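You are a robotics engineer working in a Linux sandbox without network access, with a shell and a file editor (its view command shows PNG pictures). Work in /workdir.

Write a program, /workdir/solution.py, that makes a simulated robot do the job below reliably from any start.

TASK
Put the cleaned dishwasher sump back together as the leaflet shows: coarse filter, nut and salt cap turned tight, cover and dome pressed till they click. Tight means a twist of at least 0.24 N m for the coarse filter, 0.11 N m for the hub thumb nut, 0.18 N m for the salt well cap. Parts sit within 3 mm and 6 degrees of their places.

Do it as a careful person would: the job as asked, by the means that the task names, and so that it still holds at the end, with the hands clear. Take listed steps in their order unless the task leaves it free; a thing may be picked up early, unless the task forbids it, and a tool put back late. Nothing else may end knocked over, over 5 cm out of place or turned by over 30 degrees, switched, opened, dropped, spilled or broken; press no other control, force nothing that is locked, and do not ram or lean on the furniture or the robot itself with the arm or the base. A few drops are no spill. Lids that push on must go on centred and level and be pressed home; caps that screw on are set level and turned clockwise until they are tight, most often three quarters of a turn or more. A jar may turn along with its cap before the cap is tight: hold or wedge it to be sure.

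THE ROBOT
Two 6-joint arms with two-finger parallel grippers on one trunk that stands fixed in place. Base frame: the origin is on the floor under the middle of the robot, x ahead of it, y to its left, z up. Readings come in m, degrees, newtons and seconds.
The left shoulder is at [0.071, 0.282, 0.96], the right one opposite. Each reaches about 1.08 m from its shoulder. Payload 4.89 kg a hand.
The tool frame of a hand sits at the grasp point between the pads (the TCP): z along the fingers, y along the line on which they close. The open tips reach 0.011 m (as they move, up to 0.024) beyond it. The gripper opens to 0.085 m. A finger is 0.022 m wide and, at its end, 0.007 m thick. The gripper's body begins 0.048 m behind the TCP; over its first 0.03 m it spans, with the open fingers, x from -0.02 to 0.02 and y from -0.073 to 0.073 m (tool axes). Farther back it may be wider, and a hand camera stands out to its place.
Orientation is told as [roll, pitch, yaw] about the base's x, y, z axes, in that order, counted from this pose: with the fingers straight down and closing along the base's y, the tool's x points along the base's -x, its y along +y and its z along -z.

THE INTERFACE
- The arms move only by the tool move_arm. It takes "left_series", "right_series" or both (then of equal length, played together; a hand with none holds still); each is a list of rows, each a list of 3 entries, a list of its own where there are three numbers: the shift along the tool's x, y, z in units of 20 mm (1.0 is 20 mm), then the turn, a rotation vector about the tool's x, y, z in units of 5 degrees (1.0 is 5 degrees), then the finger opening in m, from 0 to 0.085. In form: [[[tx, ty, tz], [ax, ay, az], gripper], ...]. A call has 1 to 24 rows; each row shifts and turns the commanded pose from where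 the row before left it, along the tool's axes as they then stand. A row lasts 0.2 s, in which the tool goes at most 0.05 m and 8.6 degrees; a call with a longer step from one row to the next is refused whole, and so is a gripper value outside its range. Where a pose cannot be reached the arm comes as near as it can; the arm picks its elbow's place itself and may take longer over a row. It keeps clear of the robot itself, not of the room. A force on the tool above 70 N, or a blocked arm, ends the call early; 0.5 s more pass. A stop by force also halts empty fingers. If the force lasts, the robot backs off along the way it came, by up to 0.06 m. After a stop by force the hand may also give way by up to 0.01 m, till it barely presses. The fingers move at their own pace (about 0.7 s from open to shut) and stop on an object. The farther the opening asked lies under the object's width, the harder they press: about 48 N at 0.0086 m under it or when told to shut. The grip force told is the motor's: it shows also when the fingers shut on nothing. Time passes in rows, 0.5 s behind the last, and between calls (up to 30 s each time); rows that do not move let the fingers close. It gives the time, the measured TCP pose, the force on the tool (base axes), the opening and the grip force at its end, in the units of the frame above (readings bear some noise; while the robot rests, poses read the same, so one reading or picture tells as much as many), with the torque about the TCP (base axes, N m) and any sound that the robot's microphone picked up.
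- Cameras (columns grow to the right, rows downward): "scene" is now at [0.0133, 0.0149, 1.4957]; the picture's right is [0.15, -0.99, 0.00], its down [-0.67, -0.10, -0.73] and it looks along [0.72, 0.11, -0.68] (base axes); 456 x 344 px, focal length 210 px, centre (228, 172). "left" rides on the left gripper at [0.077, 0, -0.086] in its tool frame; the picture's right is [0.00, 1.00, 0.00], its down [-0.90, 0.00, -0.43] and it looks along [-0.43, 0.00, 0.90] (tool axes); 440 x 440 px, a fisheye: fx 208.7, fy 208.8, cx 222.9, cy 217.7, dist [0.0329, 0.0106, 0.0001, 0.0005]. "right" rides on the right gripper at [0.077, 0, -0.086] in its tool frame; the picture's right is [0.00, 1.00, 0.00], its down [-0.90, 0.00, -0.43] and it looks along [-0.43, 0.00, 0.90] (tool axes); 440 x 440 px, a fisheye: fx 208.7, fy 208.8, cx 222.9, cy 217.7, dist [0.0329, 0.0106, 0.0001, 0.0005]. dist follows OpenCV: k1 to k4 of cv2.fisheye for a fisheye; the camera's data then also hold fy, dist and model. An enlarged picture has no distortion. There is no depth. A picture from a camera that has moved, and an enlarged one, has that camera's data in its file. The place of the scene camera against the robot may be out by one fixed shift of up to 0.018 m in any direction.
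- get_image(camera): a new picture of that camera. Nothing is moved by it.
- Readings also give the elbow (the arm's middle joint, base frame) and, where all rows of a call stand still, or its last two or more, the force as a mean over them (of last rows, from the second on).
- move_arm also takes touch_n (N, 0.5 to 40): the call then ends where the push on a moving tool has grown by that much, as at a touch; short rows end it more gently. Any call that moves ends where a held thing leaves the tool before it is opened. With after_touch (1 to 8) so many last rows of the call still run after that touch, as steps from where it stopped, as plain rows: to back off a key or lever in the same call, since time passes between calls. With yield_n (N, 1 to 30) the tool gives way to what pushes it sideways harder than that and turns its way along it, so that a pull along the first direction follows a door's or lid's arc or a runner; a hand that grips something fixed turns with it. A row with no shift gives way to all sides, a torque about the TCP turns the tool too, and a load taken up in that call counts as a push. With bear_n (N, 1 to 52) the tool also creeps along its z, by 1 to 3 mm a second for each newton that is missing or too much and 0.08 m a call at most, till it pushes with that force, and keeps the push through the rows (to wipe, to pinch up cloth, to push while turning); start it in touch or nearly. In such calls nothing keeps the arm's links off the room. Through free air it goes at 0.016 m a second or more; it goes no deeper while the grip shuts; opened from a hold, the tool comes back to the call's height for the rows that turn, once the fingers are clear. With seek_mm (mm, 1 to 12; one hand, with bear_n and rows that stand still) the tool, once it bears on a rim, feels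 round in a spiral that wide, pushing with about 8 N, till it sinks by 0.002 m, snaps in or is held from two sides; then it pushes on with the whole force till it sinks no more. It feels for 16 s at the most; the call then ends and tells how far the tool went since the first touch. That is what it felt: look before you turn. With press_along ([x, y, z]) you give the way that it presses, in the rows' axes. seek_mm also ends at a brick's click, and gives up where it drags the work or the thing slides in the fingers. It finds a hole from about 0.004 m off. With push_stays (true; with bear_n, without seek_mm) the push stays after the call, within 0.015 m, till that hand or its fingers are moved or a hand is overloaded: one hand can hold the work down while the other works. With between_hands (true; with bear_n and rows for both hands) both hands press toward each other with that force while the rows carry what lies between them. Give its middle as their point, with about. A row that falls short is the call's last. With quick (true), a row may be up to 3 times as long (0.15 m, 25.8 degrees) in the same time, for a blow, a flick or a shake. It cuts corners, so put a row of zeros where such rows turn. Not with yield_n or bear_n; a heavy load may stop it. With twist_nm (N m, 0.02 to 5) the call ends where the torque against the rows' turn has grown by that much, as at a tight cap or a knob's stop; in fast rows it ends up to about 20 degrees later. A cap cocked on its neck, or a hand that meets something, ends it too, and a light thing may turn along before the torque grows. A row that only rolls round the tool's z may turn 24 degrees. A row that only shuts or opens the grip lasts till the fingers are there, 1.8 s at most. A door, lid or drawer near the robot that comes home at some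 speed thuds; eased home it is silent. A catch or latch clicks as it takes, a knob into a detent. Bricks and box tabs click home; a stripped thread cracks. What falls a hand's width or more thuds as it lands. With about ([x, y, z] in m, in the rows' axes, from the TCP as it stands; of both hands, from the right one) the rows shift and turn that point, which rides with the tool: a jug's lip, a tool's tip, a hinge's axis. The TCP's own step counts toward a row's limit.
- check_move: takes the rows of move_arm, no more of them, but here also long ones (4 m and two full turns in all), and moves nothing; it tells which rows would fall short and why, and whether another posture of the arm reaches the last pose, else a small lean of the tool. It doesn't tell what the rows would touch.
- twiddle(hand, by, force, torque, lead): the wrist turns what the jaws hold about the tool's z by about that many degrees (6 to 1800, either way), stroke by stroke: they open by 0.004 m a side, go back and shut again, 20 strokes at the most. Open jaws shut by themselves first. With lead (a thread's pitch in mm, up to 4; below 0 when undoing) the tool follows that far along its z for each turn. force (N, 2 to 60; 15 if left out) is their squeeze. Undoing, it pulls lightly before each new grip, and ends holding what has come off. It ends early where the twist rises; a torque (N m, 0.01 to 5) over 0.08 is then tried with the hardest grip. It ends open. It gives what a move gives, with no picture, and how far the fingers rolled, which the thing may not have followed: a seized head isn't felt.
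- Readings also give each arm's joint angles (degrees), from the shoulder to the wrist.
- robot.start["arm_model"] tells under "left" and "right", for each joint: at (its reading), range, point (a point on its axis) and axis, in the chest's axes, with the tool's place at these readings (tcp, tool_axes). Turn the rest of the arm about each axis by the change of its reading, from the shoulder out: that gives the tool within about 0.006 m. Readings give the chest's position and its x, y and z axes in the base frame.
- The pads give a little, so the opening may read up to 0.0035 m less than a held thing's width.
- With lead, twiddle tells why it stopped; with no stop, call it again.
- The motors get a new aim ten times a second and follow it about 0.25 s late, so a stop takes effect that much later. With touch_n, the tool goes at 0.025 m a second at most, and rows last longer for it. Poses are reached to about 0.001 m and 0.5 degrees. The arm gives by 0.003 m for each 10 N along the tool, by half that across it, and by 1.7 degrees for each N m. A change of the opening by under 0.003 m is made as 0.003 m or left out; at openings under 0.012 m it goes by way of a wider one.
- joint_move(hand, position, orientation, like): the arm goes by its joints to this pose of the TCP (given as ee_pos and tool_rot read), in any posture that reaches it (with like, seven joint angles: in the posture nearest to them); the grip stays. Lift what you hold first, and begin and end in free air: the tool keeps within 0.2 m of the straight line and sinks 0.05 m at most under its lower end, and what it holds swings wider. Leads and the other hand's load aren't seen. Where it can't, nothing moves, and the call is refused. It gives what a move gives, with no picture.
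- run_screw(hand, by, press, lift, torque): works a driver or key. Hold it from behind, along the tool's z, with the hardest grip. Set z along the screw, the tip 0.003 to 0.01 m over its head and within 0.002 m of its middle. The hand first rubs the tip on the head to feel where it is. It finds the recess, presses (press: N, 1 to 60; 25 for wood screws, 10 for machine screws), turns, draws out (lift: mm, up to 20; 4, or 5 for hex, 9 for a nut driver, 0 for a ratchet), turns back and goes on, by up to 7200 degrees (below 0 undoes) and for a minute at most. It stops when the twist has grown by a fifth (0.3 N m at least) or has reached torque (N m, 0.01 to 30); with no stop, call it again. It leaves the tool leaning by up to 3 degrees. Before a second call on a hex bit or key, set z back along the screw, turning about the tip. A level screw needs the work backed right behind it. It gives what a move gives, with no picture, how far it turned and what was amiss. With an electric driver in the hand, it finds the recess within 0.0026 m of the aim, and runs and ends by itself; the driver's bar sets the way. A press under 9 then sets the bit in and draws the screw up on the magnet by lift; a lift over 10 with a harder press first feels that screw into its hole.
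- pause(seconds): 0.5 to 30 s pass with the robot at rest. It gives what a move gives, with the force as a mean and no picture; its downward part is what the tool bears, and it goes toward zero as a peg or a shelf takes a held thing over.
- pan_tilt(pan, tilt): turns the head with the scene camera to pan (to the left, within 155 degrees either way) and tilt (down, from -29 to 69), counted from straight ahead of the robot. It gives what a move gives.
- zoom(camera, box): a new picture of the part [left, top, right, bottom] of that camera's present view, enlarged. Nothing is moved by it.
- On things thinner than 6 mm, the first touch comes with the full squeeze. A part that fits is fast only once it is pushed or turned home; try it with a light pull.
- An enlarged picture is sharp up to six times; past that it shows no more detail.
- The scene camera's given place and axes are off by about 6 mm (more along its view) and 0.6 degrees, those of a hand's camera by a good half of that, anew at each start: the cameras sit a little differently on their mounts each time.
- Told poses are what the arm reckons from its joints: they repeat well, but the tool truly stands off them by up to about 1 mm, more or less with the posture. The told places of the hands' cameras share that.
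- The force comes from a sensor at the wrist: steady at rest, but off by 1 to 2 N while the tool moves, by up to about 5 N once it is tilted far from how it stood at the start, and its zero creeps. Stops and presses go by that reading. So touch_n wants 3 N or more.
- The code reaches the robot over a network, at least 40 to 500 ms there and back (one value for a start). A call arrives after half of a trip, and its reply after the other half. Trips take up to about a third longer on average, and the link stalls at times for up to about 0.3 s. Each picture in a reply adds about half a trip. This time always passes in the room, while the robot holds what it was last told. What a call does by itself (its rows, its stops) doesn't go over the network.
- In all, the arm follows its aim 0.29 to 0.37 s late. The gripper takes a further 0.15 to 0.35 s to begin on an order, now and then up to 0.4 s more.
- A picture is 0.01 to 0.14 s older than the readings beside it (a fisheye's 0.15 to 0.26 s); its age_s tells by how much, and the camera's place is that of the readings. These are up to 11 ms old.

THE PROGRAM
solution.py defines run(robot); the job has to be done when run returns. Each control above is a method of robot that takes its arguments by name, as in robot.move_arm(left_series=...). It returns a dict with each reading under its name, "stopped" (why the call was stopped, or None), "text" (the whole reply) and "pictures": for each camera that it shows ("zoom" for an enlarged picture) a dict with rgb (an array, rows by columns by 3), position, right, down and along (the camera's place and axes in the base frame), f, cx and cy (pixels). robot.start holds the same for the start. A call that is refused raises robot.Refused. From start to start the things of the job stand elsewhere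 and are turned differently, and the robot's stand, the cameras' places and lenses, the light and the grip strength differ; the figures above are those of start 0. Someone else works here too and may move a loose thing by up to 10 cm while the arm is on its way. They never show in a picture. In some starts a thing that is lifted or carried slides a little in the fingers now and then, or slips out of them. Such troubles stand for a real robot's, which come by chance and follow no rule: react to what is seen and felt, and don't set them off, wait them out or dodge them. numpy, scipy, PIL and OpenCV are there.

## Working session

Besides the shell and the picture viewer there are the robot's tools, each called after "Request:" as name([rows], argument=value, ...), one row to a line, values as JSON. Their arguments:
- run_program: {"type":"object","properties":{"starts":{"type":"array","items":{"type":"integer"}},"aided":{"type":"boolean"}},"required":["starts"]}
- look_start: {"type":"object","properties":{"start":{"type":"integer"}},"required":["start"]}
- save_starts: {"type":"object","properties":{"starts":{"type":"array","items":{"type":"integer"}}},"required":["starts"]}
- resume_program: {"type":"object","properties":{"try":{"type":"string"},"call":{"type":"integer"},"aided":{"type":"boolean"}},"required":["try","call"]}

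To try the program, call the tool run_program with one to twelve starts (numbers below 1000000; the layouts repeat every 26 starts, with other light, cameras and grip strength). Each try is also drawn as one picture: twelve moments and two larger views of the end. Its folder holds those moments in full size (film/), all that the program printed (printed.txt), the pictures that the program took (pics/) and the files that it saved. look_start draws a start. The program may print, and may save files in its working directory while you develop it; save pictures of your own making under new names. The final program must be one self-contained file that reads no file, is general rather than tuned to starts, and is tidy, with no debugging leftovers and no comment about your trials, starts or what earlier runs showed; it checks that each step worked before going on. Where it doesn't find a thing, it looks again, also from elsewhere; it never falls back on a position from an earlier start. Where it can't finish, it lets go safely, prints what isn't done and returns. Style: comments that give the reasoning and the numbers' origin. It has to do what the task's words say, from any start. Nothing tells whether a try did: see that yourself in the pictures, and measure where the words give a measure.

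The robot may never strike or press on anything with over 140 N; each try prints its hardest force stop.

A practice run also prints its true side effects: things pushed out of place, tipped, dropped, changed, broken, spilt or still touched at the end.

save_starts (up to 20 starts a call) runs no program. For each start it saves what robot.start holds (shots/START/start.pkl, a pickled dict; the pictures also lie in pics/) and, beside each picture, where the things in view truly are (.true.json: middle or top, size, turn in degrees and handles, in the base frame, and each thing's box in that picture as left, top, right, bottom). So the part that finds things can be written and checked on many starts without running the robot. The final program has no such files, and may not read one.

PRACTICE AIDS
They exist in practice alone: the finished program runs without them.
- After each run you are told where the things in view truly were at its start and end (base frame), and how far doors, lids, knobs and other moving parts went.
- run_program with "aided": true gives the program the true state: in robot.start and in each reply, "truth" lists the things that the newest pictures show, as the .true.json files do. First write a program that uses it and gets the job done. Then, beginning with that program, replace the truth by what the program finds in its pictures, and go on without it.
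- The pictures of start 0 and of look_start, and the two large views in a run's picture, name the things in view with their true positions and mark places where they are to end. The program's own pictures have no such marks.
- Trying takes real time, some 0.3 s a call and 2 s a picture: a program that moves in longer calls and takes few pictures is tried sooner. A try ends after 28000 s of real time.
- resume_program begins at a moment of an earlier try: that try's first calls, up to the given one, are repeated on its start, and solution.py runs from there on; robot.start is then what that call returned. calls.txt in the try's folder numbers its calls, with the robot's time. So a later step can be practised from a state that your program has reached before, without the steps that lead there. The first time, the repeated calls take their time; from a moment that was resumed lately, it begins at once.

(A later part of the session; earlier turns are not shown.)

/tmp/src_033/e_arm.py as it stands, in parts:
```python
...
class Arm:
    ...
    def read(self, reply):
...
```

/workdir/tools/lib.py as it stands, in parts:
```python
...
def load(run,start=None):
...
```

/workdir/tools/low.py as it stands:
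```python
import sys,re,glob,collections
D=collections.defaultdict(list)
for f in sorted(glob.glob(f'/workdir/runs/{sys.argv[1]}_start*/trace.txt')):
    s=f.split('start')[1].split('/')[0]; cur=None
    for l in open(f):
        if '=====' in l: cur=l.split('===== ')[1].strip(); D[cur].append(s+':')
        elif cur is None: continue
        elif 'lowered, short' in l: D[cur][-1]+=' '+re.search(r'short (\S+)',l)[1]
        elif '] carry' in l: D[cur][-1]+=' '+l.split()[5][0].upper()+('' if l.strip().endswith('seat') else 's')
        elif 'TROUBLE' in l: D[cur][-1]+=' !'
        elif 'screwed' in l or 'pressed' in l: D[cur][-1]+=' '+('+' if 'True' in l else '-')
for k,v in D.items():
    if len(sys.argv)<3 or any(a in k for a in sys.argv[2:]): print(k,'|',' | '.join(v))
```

```bash
cd /workdir; python tools/low.py 033 | cut -c1-260; echo; cut -c1-330 runs/033_start84/moves.txt; python - <<'E'
import re
s=open('/workdir/runs/033_start84/calls.txt').read(); print(s[:300])
E
echo; grep -v "^  \|^Trace" runs/033_start15/trace.txt | cut -c1-170 | head -34
```

```text
check valve | 13: L -0.0 | 14: ! Ls -0.5 R 2.3 R ! | 15: ! ! ! ! ! ! ! ! ! ! ! ! ! ! ! ! ! | 16: L 3.8 L 5.5 0.6 | 80: R 5.2 0.8
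pump cover | 13: L 1.6 0.3 + | 14: R 1.0 ! ! R 0.5 ! ! R 1.0 ! ! R 3.0 ! ! R 0.6 ! ! R 1.1 ! | 16: L 1.3 1.1 + | 80: R 2.0 -0.7 +
sump sieve | 13: L 0.6 | 16: L 0.3 | 80: R 0.8
fine filter | 13: R 0.7 | 16: L 0.4 | 80: R 1.3
coarse filter | 13: L 3.2 + | 16: L 4.3 + | 80: ! Ls 1.3 R 4.6 +
feed pipe | 13: L 0.3 | 16: L 0.9 | 80: R 0.7
salt seal | 13: L 19.1 16.2 + | 16: L 18.8 12.5 + | 80: R 18.7 15.3 +
float | 13: R 0.6 | 16: L 0.4 | 80: R 1.3
salt well cap | 13: R 7.2 + | 16: R 7.0 + | 80: R 7.6 +
float dome | 13: R 1.7 0.7 + | 16: L 1.8 1.4 + | 80: R 2.1 -0.3 +
bearing ring | 13: L 0.7 | 16: L ! L 0.1 | 80: R 0.7
spray arm | 13: L 1.5 | 16: L 1.1 | 80: R 1.8
hub thumb nut | 13: L 12.4 + | 16: R 12.5 + | 80: R 12.6 +

1 move_arm right 14 {} pos [0.6437, -0.1078, 1.1406] rot [-0.8, -0.2, -0.6] j [16.8, 21.9, 0.0, 64.0, 85.8, 90.8, 17.3] F [-0.3, -0.7, 0.0] M [0.09, -0.06, 0.0] gap 0.0851 0.1  right hand out of reach, approached as far as the arm can: row 11 (row 11: the arm would meet the other arm; short by 0.009 m and 1.0 degrees) | right jo
2 move_arm left 19 {} pos [0.4202, 0.4563, 1.1975] rot [0.0, -0.1, 24.1] j [-164.0, -78.0, 0.0, 75.1, -3.0, 89.9, -139.9] F [0.5, -0.6, -0.3] M [0.11, 0.06, 0.0] gap 0.0851 0.0  left joints allow a turn about the tool's z of: [30.0, -310.0]
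1 3.1 s move_arm
2 7.8 s move_arm


[18 54s v9 c14] right mount [-1.67  1.7   5.4   3.46  0.5   7.29] pan [897.13 137.69 750.79] yaw 89.2 tilt 0.0 bias [0. 0. 0. 0. 0. 0.]
[24 78s v12 c29] screen [-559.97  404.68  628.  ] yaw 156.0 tilt 20.0
[37 116s v17 c35] left mount [ 0.69 -0.4  -4.2  -7.13 -7.78 -4.66] pan [897.13 137.69 750.79] yaw 89.2 tilt 0.0 bias [ 0.98  2.52  0.9  -0.01  0.02 -2.03]
[49 134s v23 c93]   found check valve [647.03 551.08 743.39] yaw 4.2 tilt 9.9 
[49 134s v23 c93]   found pump cover [876.5  367.2  750.77] yaw 10.7 tilt 0.0 
[49 134s v23 c93]   found sump sieve [786.52 394.67 750.95] yaw -90.1 tilt 0.1 
[49 134s v23 c93]   found fine filter [681.39 399.73 751.13] yaw -5.6 tilt 0.0 
[49 134s v23 c93]   found coarse filter [940.5  355.94 771.03] yaw -5.7 tilt 82.8 
[49 134s v23 c93]   found feed pipe [ 817.03 -247.63  750.76] yaw 8.6 tilt 0.0 
[49 134s v23 c93]   found salt seal [ 786.51 -145.25  750.86] yaw -8.8 tilt 0.0 
[49 134s v23 c93]   found float [ 647.82 -241.08  750.81] yaw -10.5 tilt 0.0 
[49 134s v23 c93]   found salt well cap [ 950.74 -185.16  750.76] yaw -22.5 tilt 0.0 
[49 134s v23 c93]   found float dome [ 696.69 -174.96  751.52] yaw -5.0 tilt 2.9 
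[49 134s v23 c93]   found bearing ring [633.26 -41.83 750.8 ] yaw 3.2 tilt 0.0 
[49 134s v23 c93]   found spray arm [670.98 129.77 750.78] yaw 89.7 tilt 0.0 
[49 134s v23 c93]   found hub thumb nut [ 953.91 -101.27  750.95] yaw 23.1 tilt 0.0 
[49 134s v23 c93]   found holder [860.43 -85.44 750.57] yaw 4.7 tilt 0.0 
[49 134s v23 c93] ===== check valve
[53 174s v25 c97] inspect check valve True [648.1  545.71 754.36] yaw 74.5 tilt 113.8   [0.49, 0.53, 0.49, 0.49, 0.53, 0.51, 0.47, 0.5, 0.69, 0.7, 0.53, 0.52, 0.49, 0.47]
[53 174s v25 c118] TROUBLE no grasp brings the check valve to its seat
[55 204s v26 c119]   pan [897.13 137.69 750.79] yaw 89.2 tilt 0.0 [0.51, 0.51, 0.48] 
[59 212s v28 c123] inspect check valve True [648.02 545.66 755.16] yaw 77.6 tilt 115.0   [0.54, 0.52, 0.5, 0.53, 0.48, 0.54, 0.55, 0.53, 0.69, 0.68, 0.52, 0.54, 0.55, 0.5
[59 212s v28 c145] TROUBLE no grasp brings the check valve to its seat
[61 243s v29 c147]   pan [897.13 137.69 750.79] yaw 89.2 tilt 0.0 [0.51, 0.69, 0.49] 
[65 253s v31 c151] inspect check valve True [647.83 545.94 755.06] yaw 75.9 tilt 116.0   [0.54, 0.53, 0.51, 0.56, 0.51, 0.55, 0.52, 0.49, 0.69, 0.68, 0.54, 0.54, 0.53, 0.
[65 253s v31 c173] TROUBLE no grasp brings the check valve to its seat
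[67 283s v32 c173]   pan [897.13 137.69 750.79] yaw 89.2 tilt 0.0 [0.55, 0.52, 0.52] 
[71 291s v34 c177] inspect check valve True [647.66 545.52 754.75] yaw 88.1 tilt 113.6   [0.47, 0.52, 0.52, 0.54, 0.49, 0.54, 0.52, 0.53, 0.7, 0.71, 0.55, 0.52, 0.56, 0.5
[71 291s v34 c198] TROUBLE no grasp brings the check valve to its seat
[73 320s v35 c199]   pan [897.13 137.69 750.79] yaw 89.2 tilt 0.0 [0.53, 0.52, 0.5] 
[77 328s v37 c203] inspect check valve True [647.84 545.76 755.04] yaw 72.6 tilt 114.6   [0.41, 0.53, 0.49, 0.51, 0.52, 0.51, 0.51, 0.52, 0.69, 0.7, 0.54, 0.53, 0.51, 0.5
[77 328s v37 c224] TROUBLE no grasp brings the check valve to its seat
[79 358s v38 c225]   pan [897.13 137.69 750.79] yaw 89.2 tilt 0.0 [0.55, 0.53, 0.5] 
[83 366s v40 c229] inspect check valve True [647.67 546.   755.  ] yaw 82.0 tilt 114.9   [0.52, 0.53, 0.48, 0.53, 0.53, 0.48, 0.54, 0.72, 0.71, 0.56, 0.49, 0.56, 0.54, 0.
```

```bash
cd /workdir; sed -n '18,75p' runs/033_start14/trace.txt | cut -c1-200
```

```text
[42 146s v19 c140] inspect check valve True [974.43 194.73 749.96] yaw 7.5 tilt 0.0   [0.77, 0.76, 0.77, 0.76]
[42 146s v19 c149] TROUBLE no grasp brings the check valve to its seat
[83 227s v19 c152] carry left 2.0 pitch 9 w11 c0.9 tipz 11.3 [ 744.28 -245.25  749.98] yaw 0.0 tilt 0.0
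[90 246s v19 c152]   picked, corrected by [0. 0. 0.] gap 0.0115 25.5 []
[94 259s v19 c152]   lowered, short -0.5 F [-0.1 -0.5  1.3]
[102 280s v21 c156] inspect check valve True [ 744.6  -245.59  749.78] yaw -14.7 tilt 0.0   [0.77, 0.77, 0.77, 0.78]
[102 280s v21 c157] carry right 3.4 pitch 24 w11 c2.4 tipz 17.5 seat
[106 294s v23 c158]   seat right [-0.32  0.13  0.04] 0.81 
[116 318s v24 c158]   picked, corrected by [ 0.02 -0.05  0.1 ] gap 0.0113 24.5 [0.78]
[119 323s v25 c160]   in hand [-0.25 -1.61  0.22] [ 0.31  0.24 -0.42]  [0.62, 0.65, 0.62, 0.63, 0.72, 0.73]
[123 333s v25 c160]   lowered, short 2.3 F [ 1.   0.3 -2.3]
[130 347s v27 c163] inspect check valve True [947.92 -12.12 778.77] yaw 16.4 tilt 4.7  beside 0.3 above 2.8 deg 4.7 [0.74, 0.56, 0.76, 0.57]
[134 357s v29 c165] inspect check valve True [948.24 -12.14 779.45] yaw 16.4 tilt 5.0  beside 0.5 above 3.4 deg 5.0 [0.75, 0.51, 0.76, 0.55]
[134 357s v29 c166] carry right 4.2 pitch 24 w11 c3.1 tipz 18.4 seat
[138 366s v31 c167]   seat right [ 0.43 -0.22  0.03] 0.79 
[147 385s v32 c167] TROUBLE the check valve is not in the fingers
[151 393s v33 c168]   pan [863.73 -60.75 749.97] yaw -178.6 tilt 0.0 [0.6, 0.64, 0.46] 
[157 405s v36 c171]    cands check valve False 0.13 3s [([948.0, -12.0, 789.0], 1, 0.75), ([949.0, -11.0, 787.0], 0, 0.68), ([949.0, -11.0, 787.0], 0, 0.68)] None
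[161 414s v38 c174] inspect check valve True [948.06 -11.42 778.68] yaw 2.4 tilt 2.2  beside 0.7 above 2.7 deg 2.2 [0.77, 0.54, 0.77, 0.54]
[161 414s v38 c174] ===== pump cover
[165 425s v40 c179] inspect pump cover True [821.49 118.35 750.09] yaw 6.8 tilt 0.0   [0.75, 0.74, 0.73, 0.74, 0.4, 0.34, 0.38, 0.38, 0.39, 0.32, 0.37, 0.33, 0.39, 0.33]
[165 425s v40 c179] carry right 2.1 pitch 24 w39 c1.7 tipz 8.4 seat
[169 438s v42 c180]   seat right [ 0.03 -0.02 -0.07] 0.82 
[178 460s v43 c180]   picked, corrected by [-0.36 -0.08  0.  ] gap 0.0389 22.1 [0.81]
[181 464s v44 c182]   in hand [ 0.01 -0.86 -0.39] [ 0.08 -0.55  0.  ]  [0.6, 0.59, 0.59, 0.55, 0.57, 0.55]
[185 474s v44 c182]   lowered, short 1.0 F [0.6 0.6 0.3]
[192 487s v46 c186] inspect pump cover True [947.8  -11.54 786.88] yaw 13.8 tilt 0.0  beside 0.2 above 0.6 deg 0.0 [0.72, 0.14, 0.16, 0.12, 0.24, 0.19, 0.15, 0.15, 0.34, 0.29, 0.32, 0.33, 0.31, 0.32]
[192 487s v46 c186] TROUBLE no finger reaches the pump cover
[194 495s v47 c187]   pan [863.75 -60.77 749.97] yaw -178.7 tilt 0.0 [0.41, 0.65, 0.49] 
[198 503s v49 c190] inspect pump cover True [947.95 -11.43 787.79] yaw 13.8 tilt 0.1  beside 0.3 above 1.5 deg 0.1 [0.79, 0.74, 0.79, 0.74]
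[198 503s v49 c190] TROUBLE no finger reaches the pump cover
[200 509s v50 c191]   pan [863.75 -60.77 749.97] yaw -178.7 tilt 0.0 [0.5, 0.52, 0.43] 
[204 517s v52 c195] inspect pump cover True [947.86 -11.3  787.01] yaw 16.9 tilt 0.0  beside 0.4 above 0.7 deg 0.0 [0.22, 0.19, 0.18, 0.18, 0.19, 0.22, 0.23, 0.2, 0.34, 0.34, 0.29, 0.34, 0.33, 0.24]
[204 517s v52 c196] carry right 1.8 pitch 24 w39 c1.4 tipz 6.6 seat
[208 528s v54 c196]   seat right [-0.12  0.25  0.02] 0.8 
[217 548s v55 c196]   picked, corrected by [-0.02 -0.23  0.09] gap 0.0389 22.9 [0.8]
[220 552s v56 c198]   in hand [ 0.46 -0.69 -0.48] [ 0.15 -0.53  0.19]  [0.59, 0.6, 0.59, 0.54, 0.59, 0.44]
[224 561s v56 c198]   lowered, short 0.5 F [-0.1  0.7  0.5]
[231 575s v58 c203] inspect pump cover True [947.32 -11.67 786.94] yaw 0.3 tilt 0.0  beside 0.5 above 0.7 deg 0.0 [0.73, 0.43, 0.27, 0.2, 0.13, 0.13, 0.16, 0.15, 0.35, 0.31, 0.31, 0.34, 0.29, 0.25]
[231 575s v58 c203] TROUBLE no finger reaches the pump cover
[233 583s v59 c203]   pan [863.63 -60.52 749.97] yaw -178.6 tilt 0.0 [0.62, 0.65, 0.48] 
[237 591s v61 c206] inspect pump cover True [947.19 -11.79 788.01] yaw -0.1 tilt 0.1  beside 0.6 above 1.7 deg 0.1 [0.78, 0.73, 0.77, 0.73]
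[237 591s v61 c206] TROUBLE no finger reaches the pump cover
[239 597s v62 c207]   pan [863.63 -60.52 749.97] yaw -178.6 tilt 0.0 [0.45, 0.52, 0.41] 
[243 604s v64 c212] inspect pump cover True [947.36 -11.84 786.74] yaw -0.9 tilt 0.0  beside 0.5 above 0.5 deg 0.0 [0.23, 0.23, 0.18, 0.17, 0.13, 0.1, 0.19, 0.16, 0.33, 0.33, 0.32, 0.32, 0.23, 0.21]
[243 604s v64 c212] carry right 1.9 pitch 24 w39 c1.4 tipz 6.6 seat
[247 616s v66 c213]   seat right [-0.03 -0.07  0.  ] 0.8 
[256 636s v67 c213]   picked, corrected by [0.44 0.26 0.25] gap 0.0389 23.4 [0.81]
[259 640s v68 c214]   in hand [ 0.14 -0.85  0.01] [ 0.28 -0.39 -0.25]  [0.57, 0.59, 0.61, 0.5, 0.6, 0.43]
[263 649s v68 c215]   lowered, short 1.0 F [-0.1  0.3 -0.1]
[270 662s v70 c219] inspect pump cover True [947.62 -11.39 786.92] yaw -0.9 tilt 0.0  beside 0.1 above 0.7 deg 0.0 [0.71, 0.4, 0.16, 0.14, 0.19, 0.15, 0.17, 0.18, 0.31, 0.37, 0.33, 0.28, 0.32, 0.34]
[270 662s v70 c219] TROUBLE no finger reaches the pump cover
[272 670s v71 c220]   pan [863.6  -60.59 749.97] yaw -178.6 tilt 0.0 [0.45, 0.51, 0.4] 
[276 677s v73 c225] inspect pump cover True [947.58 -11.21 787.04] yaw 4.3 tilt 0.0  beside 0.3 above 0.8 deg 0.0 [0.14, 0.16, 0.23, 0.21, 0.17, 0.15, 0.18, 0.16, 0.31, 0.31, 0.32, 0.31, 0.3, 0.24]
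[276 677s v73 c225] TROUBLE no finger reaches the pump cover
[278 685s v74 c225]   pan [863.6  -60.59 749.97] yaw -178.6 tilt 0.0 [0.5, 0.5, 0.48] 
[282 693s v76 c230] inspect pump cover True [947.45 -11.23 788.04] yaw 4.3 tilt 0.0  beside 0.3 above 1.8 deg 0.0 [0.16, 0.16, 0.16, 0.18, 0.24, 0.18, 0.24, 0.19, 0.38, 0.32, 0.31, 0.3, 0.3, 0.21]
[282 693s v76 c231] carry right 1.7 pitch 24 w39 c1.4 tipz 6.6 seat
```

Request:
save_starts(starts=[13,14,15,16,17,18,19,20,21,22,23,24,25])

```text
shots/13: start.pkl, pics/000_scene.true.json, pics/000_right.true.json, pics/000_left.true.json
shots/14: start.pkl, pics/000_scene.true.json, pics/000_right.true.json, pics/000_left.true.json
shots/15: start.pkl, pics/000_scene.true.json, pics/000_right.true.json, pics/000_left.true.json
shots/16: start.pkl, pics/000_scene.true.json, pics/000_right.true.json, pics/000_left.true.json
shots/17: start.pkl, pics/000_scene.true.json, pics/000_right.true.json, pics/000_left.true.json
shots/18: start.pkl, pics/000_scene.true.json, pics/000_right.true.json, pics/000_left.true.json
shots/19: start.pkl, pics/000_scene.true.json, pics/000_right.true.json, pics/000_left.true.json
shots/20: start.pkl, pics/000_scene.true.json, pics/000_right.true.json, pics/000_left.true.json
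shots/21: start.pkl, pics/000_scene.true.json, pics/000_right.true.json, pics/000_left.true.json
shots/22: start.pkl, pics/000_scene.true.json, pics/000_right.true.json, pics/000_left.true.json
shots/23: start.pkl, pics/000_scene.true.json, pics/000_right.true.json, pics/000_left.true.json
shots/24: start.pkl, pics/000_scene.true.json, pics/000_right.true.json, pics/000_left.true.json
shots/25: start.pkl, pics/000_scene.true.json, pics/000_right.true.json, pics/000_left.true.json
```

```bash
cd /workdir; cat tools/p1.py; cat tools/p3.py; head -8 runs/033_start84/trace.txt | cut -c1-200; grep -n "a.sum\|^1 " runs/033_start84/moves.txt | cut -c200-900
```

```text
exec(open('/workdir/tools/lib.py').read())
def truth_scene(n):
    sc=Scene(FakeRobot(n)); T={}
    for f in glob.glob(f'/workdir/shots/{n}/pics/*.true.json'):
        for x in json.load(open(f))['things']: T[x['name']]=x
    stand={0:(.87,.13),2:(.87,-.07),4:(.82,.13),5:(.867,.096),6:(.82,-.02),9:(.87,.13),10:(.87,.08),11:(.87,.08)}.get(n,(.82,.03))
    b=shift(*stand,.749); sc.screen.pose=b@SCREEN_NEAR; sc.set_board(b); sc.holder.pose=b@shift(.041,-.212)
    t=T['sump pan']; sc.pan.pose=shift(*t['centre'][:2],.749)@turn('z',t['yaw'])@shift(*-sc.pan.shape.middle[:2])
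    for p in sc.parts:
        t=T.get(TN.get(p.name,p.name))
        if t: p.pose=shift(*t['centre'])@turn('z',t['yaw'])@turn('y',t['tilt'])@shift(*-p.shape.middle)
    for a in sc.arms: a.calibrated=True
    return sc
def gdesc(g,part):
    z=g.tool[:3,2]; return f"pitch {angle_between(z,-UP):.0f} w{g.width*1e3:.0f} c{g.cost:.1f} tipz {(g.tool[:3,3]+z*tip_reach(g.width))[2]*1e3:.1f}"
if __name__=='__main__':
  for n in map(int,sys.argv[1:]):
    sc=truth_scene(n); print('== layout',n)
    for p in sc.parts:
        if p.pose is None: print(p.name,'unseen'); p.pose=sc.pan.pose@p.seat; p.seated=True; continue
        G=grasps_of(p); t0=time.time(); out=[]
        for k in range(4):
            try: c=plan_carry(sc,p,G)
            except Trouble as e: out.append(str(e)); break
            out.append(f"{c.arm.side[0]} {c.cost:.1f} {gdesc(G[c.index],p)}"+('' if c.end.entry else f" -> {pp(c.end.pose)}")); p.pose=c.end.pose
            if c.end.entry: break
        p.pose=sc.pan.pose@p.seat; p.seated=True
        print(f"{p.name:14s} n{len(G)} {time.time()-t0:.1f}s",' | '.join(out))
src=open('/workdir/tools/p1.py').read().split("if __name__")[0]; exec(src)
for n in map(int,sys.argv[1:]):
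    sc=truth_scene(n); print('== layout',n,pp(sc.pan.pose)); sc.arms[1].calibrated=False
    job=Job.__new__(Job); job.scene=sc
    for p in sc.parts:
        if p.pose is None: print(p.name,'unseen'); p.pose=sc.board.pose@shift(-0.15,-0.3)
        G=grasps_of(p); t0=time.time(); out=[]
        if p.name=='coarse filter': p.pose=shift(-0.1,0.02)@p.pose
        for k in range(4):
            try: c=plan_carry(sc,p,G)
            except Trouble as e: out.append(str(e)); break
            out.append(f"{c.arm.side[0]} {c.cost:.1f} {gdesc(G[c.index],p)}"+('' if c.end.entry else f" -> {pp(c.end.pose)}")); p.pose=c.end.pose
            if c.end.entry: break
        p.pose=sc.pan.pose@p.seat
        if p.twist:
            s=job.best_stroke(p,G); out.append(f'stroke {gdesc(s[1],p)} arc {s[3]}')
        if p.click or p.soft:
            site=Site(sc,p,p.pose,pushes_on(p),entry=0.01); out.append(f'press {site.costs[sc.arms[0]].min(1)}')
        p.seated=True
        print(f"{p.name:14s} n{len(G)} {time.time()-t0:.1f}s",' | '.join(out))
[1 3s v0 c1] TROUBLE the right arm did not get through (fell short)
[2 8s v0 c1] STOPPED
ach, approached as far as the arm can: row 11 (row 11: the arm would meet the other arm; short by 0.009 m and 1.0 degrees) | right joints allow a turn about the tool's z of: [10.0, 0.0]
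```

```bash
cd /workdir; cat > tools/lay.py <<'E'
exec(open('/workdir/tools/lib.py').read())
for n in range(13,26):
    T={}
    for f in glob.glob(f'/workdir/shots/{n}/pics/*.true.json'):
        for x in json.load(open(f))['things']: T[x['name']]=x
    s=pickle.load(open(f'shots/{n}/start.pkl','rb'))
    p=T['sump pan']; sa=T.get('short spray arm')
    odd=[(k,x['tilt'],x['centre']) for k,x in T.items() if x['tilt']>2 and not(k=='coarse filter' and abs(x['tilt']-83)<2 and x['centre'][2]>.772)]
    print(n,'pan',p['centre'][:2],p['yaw'],'board',T.get('sump board',{}).get('centre'),'spray',sa and (sa['centre'][:2],sa['yaw']),'Lj',np.round(s['left_joint angles'])[[0,1,3]],len(T),odd)
E
python tools/lay.py
```

```text
13 pan [0.847, 0.08] -90.0 board None spray ([0.67, 0.08], -90.0) Lj [  1.   0. 102.] 14 []
14 pan [0.864, -0.073] -179.0 board None spray ([0.67, -0.02], -90.0) Lj [  1. -22. 125.] 14 [('bearing ring', 25, [0.847, -0.427, 0.75])]
15 pan [0.884, 0.138] 89.0 board None spray ([0.67, 0.13], -90.0) Lj [ -6. -14. 106.] 14 [('check valve', 112, [0.647, 0.555, 0.749])]
16 pan [0.847, 0.13] -90.0 board None spray ([0.67, 0.13], -90.0) Lj [ -4. -28. 118.] 14 []
17 pan [0.845, 0.014] -90.0 board None spray ([0.668, 0.014], -90.0) Lj [11.  2. 98.] 14 []
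18 pan [0.847, 0.08] -90.0 board None spray ([0.68, 0.068], -87.0) Lj [  3.  -6. 102.] 14 []
19 pan [0.847, 0.03] -90.0 board None spray ([0.67, 0.03], -90.0) Lj [ 18. -20. 116.] 14 [('float', 27, [0.698, -0.378, 0.754])]
20 pan [0.847, 0.03] -90.0 board None spray ([0.67, 0.03], -90.0) Lj [  8.  -1. 105.] 14 [('salt seal', 17, [0.775, -0.373, 0.752])]
21 pan [0.62, -0.578] -135.0 board None spray ([0.511, -0.396], -142.0) Lj [39.  6. 90.] 13 [('bearing ring', 25, [0.234, -0.767, 0.75])]
22 pan [0.847, 0.08] -90.0 board None spray ([0.67, 0.08], -90.0) Lj [ 7. -3. 96.] 14 [('hub thumb nut', 24, [0.842, -0.33, 0.754])]
23 pan [0.869, 0.111] -80.0 board None spray ([0.67, 0.13], -90.0) Lj [-12.   0. 100.] 14 []
24 pan [0.847, 0.03] -90.0 board None spray ([0.668, -0.018], 95.0) Lj [ 14.  -9. 104.] 13 [('hub thumb nut', 31, [0.651, -0.377, 0.756])]
25 pan [0.897, 0.08] -90.0 board None spray ([0.72, 0.08], -90.0) Lj [-2.  8. 91.] 14 [('float', 27, [0.777, -0.329, 0.754]), ('feed pipe', 90, [0.72, -0.37, 0.752])]
```

View /workdir/runs/033_start84/film/00_0s.png

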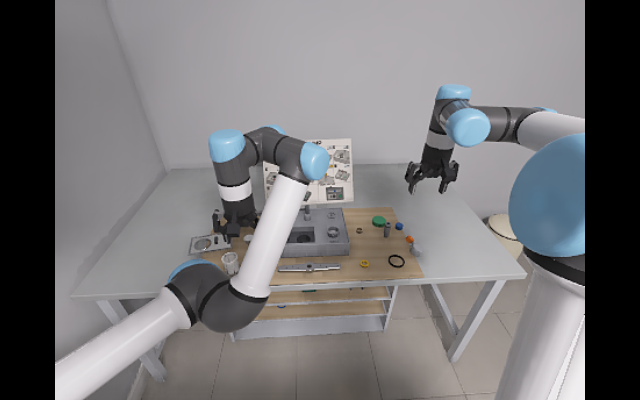

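```bash
cd /workdir; python - <<'E'
import pickle,json,glob,numpy as np,cv2
s=pickle.load(open('shots/21/start.pkl','rb')); print(s['text'][:1200])
T={}
for f in glob.glob('shots/21/pics/*.true.json'):
    for x in json.load(open(f))['things']: T[x['name']]=x
for k,x in T.items(): print(k,x['centre'],x['yaw'],x['tilt'])
P=s['pictures']
a=cv2.resize(P['scene']['rgb'],None,fx=1.6,fy=1.6,interpolation=cv2.INTER_CUBIC); b=np.vstack([cv2.resize(P[k]['rgb'],(275,275)) for k in('left','right')])
cv2.imwrite('view/a.png',np.hstack([a[:550],b])[:,:,::-1])
for n in range(26):
    s=pickle.load(open(f'shots/{n}/start.pkl','rb')); T={}
    for x in json.load(open(f'shots/{n}/pics/000_scene.true.json'))['things']: T[x['name']]=x
    c=s['pictures']['scene']; p=T.get('sump pan',{}).get('centre',[0,0,0]); al=np.array(c['along']); pos=np.array(c['position'])
    hit=pos+al*(0.76-pos[2])/al[2]
    print(n,s['head pan, tilt'] if 'head pan, tilt' in s else [k for k in s if 'head' in k],np.round(hit[:2],2),p[:2],end=' | ')
E
```

```text
time_s: 0.0
left_ee_pos: [0.3876, -0.023, 1.1038]
left_tool_rot: [0.0, 0.0, 0.0]
left_contact_force: [0.0, 0.0, 0.0]
left_ft_torque: [0.0, 0.0, 0.0]
left_finger_gap: 0.0851
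left_finger_force: 0.1
left_joint angles: [39.4, 5.9, 0.0, 89.5, 95.5, 90.0, 39.4]
left_elbow: [0.0902, 0.387, 1.3831]
right_ee_pos: [0.2077, -0.9152, 1.0807]
right_tool_rot: [0.0, 0.0, 0.0]
right_contact_force: [0.0, 0.0, 0.0]
right_ft_torque: [0.0, 0.0, 0.0]
right_finger_gap: 0.0851
right_finger_force: 0.0
right_joint angles: [-88.4, 1.6, 0.0, 97.5, 99.1, 90.0, -88.4]
right_elbow: [0.067, -0.4321, 1.3849]
chest position: [0.0001, 0.0, 0.9599]
chest axes: [[1.0, 0.0, 0.0], [0.0, 1.0, 0.0], [0.0, 0.0, 1.0]]
head pan, tilt: [-50.0, 54.9]
sump pan [0.62, -0.578, 0.812] -135.0 0
sump sieve [0.764, -0.346, 0.761] -135.0 0
fine filter [0.897, -0.363, 0.782] 80.0 0
bearing ring [0.234, -0.767, 0.75] -129.0 25
short spray arm [0.511, -0.396, 0.757] -142.0 0
float [0.194, -0.692, 0.757] 96.0 0
salt seal [0.382, -0.833, 0.753] 57.0 0
feed pipe [0.427, -0.878, 0.784] 25.0 0
pump cover [0.767, -0.172, 0.757] 76.0 0
coarse filter [0.832, -0.457, 0.773] -160.0 83
hub thumb nut [0.252, -0.647, 0.758] -151.0 0
float dome [0.352, -0.692, 0.763] 131.0 0
salt well cap [0.52, -0.814, 0.758] -122.0 0
0 [8.5, 42.9] [0.8  0.13] [0.894, 0.091] | 1 [6.1, 45.2] [0.74 0.09] [0.847, 0.03] | 2 [-10.5, 38.8] [ 0.93 -0.19] [0.897, -0.07] | 3 [-1.0, 41.4] [ 0.85 -0.02] [0.847, 0.03] | 4 [7.1, 42.1] [0.82 0.11] [0.847, 0.13] | 5 [7.9, 43.0] [0.79 0.12] [0.894, 0.097] | 6 [] [ 0.3  -1.04] [0.847, -0.02] | 7 [6.5, 45.4] [0.73 0.09] [0.847, 0.03] | 8 [] [ 0.75 -1.37] [0.847, 0.03] | 9 [9.3, 42.8] [0.8  0.14] [0.897, 0.13] | 10 [7.2, 42.3] [0.82 0.11] [0.897, 0.08] | 11 [7.7, 43.8] [0.77 0.12] [0.897, 0.08] | 12 [10.1, 37.1] [0.99 0.19] [0.847, 0.03] | 13 [5.9, 43.9] [0.77 0.09] [0.847, 0.08] | 14 [-3.5, 44.0] [ 0.77 -0.05] [0.864, -0.073] | 15 [1.0, 39.7] [0.91 0.02] [0.884, 0.138] | 16 [8.7, 42.1] [0.82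 0.14] [0.847, 0.13] | 17 [1.6, 44.2] [0.77 0.02] [0.845, 0.014] | 18 [6.4, 44.4] [0.76 0.09] [0.847, 0.08] | 19 [6.8, 33.2] [1.17 0.15] [0.847, 0.03] | 20 [7.9, 36.3] [1.03 0.15] [0.847, 0.03] | 21 [-50.0, 54.9] [ 0.29 -0.45] [0.62, -0.578] | 22 [] [ 0.69 -1.33] [0.847, 0.08] | 23 [4.4, 43.5] [0.79 0.07] [0.869, 0.111] | 24 [-5.7, 37.2] [ 1.   -0.11] [0.847, 0.03] | 25 [0.5, 41.7] [0.84 0.01] [0.897, 0.08] | 
```

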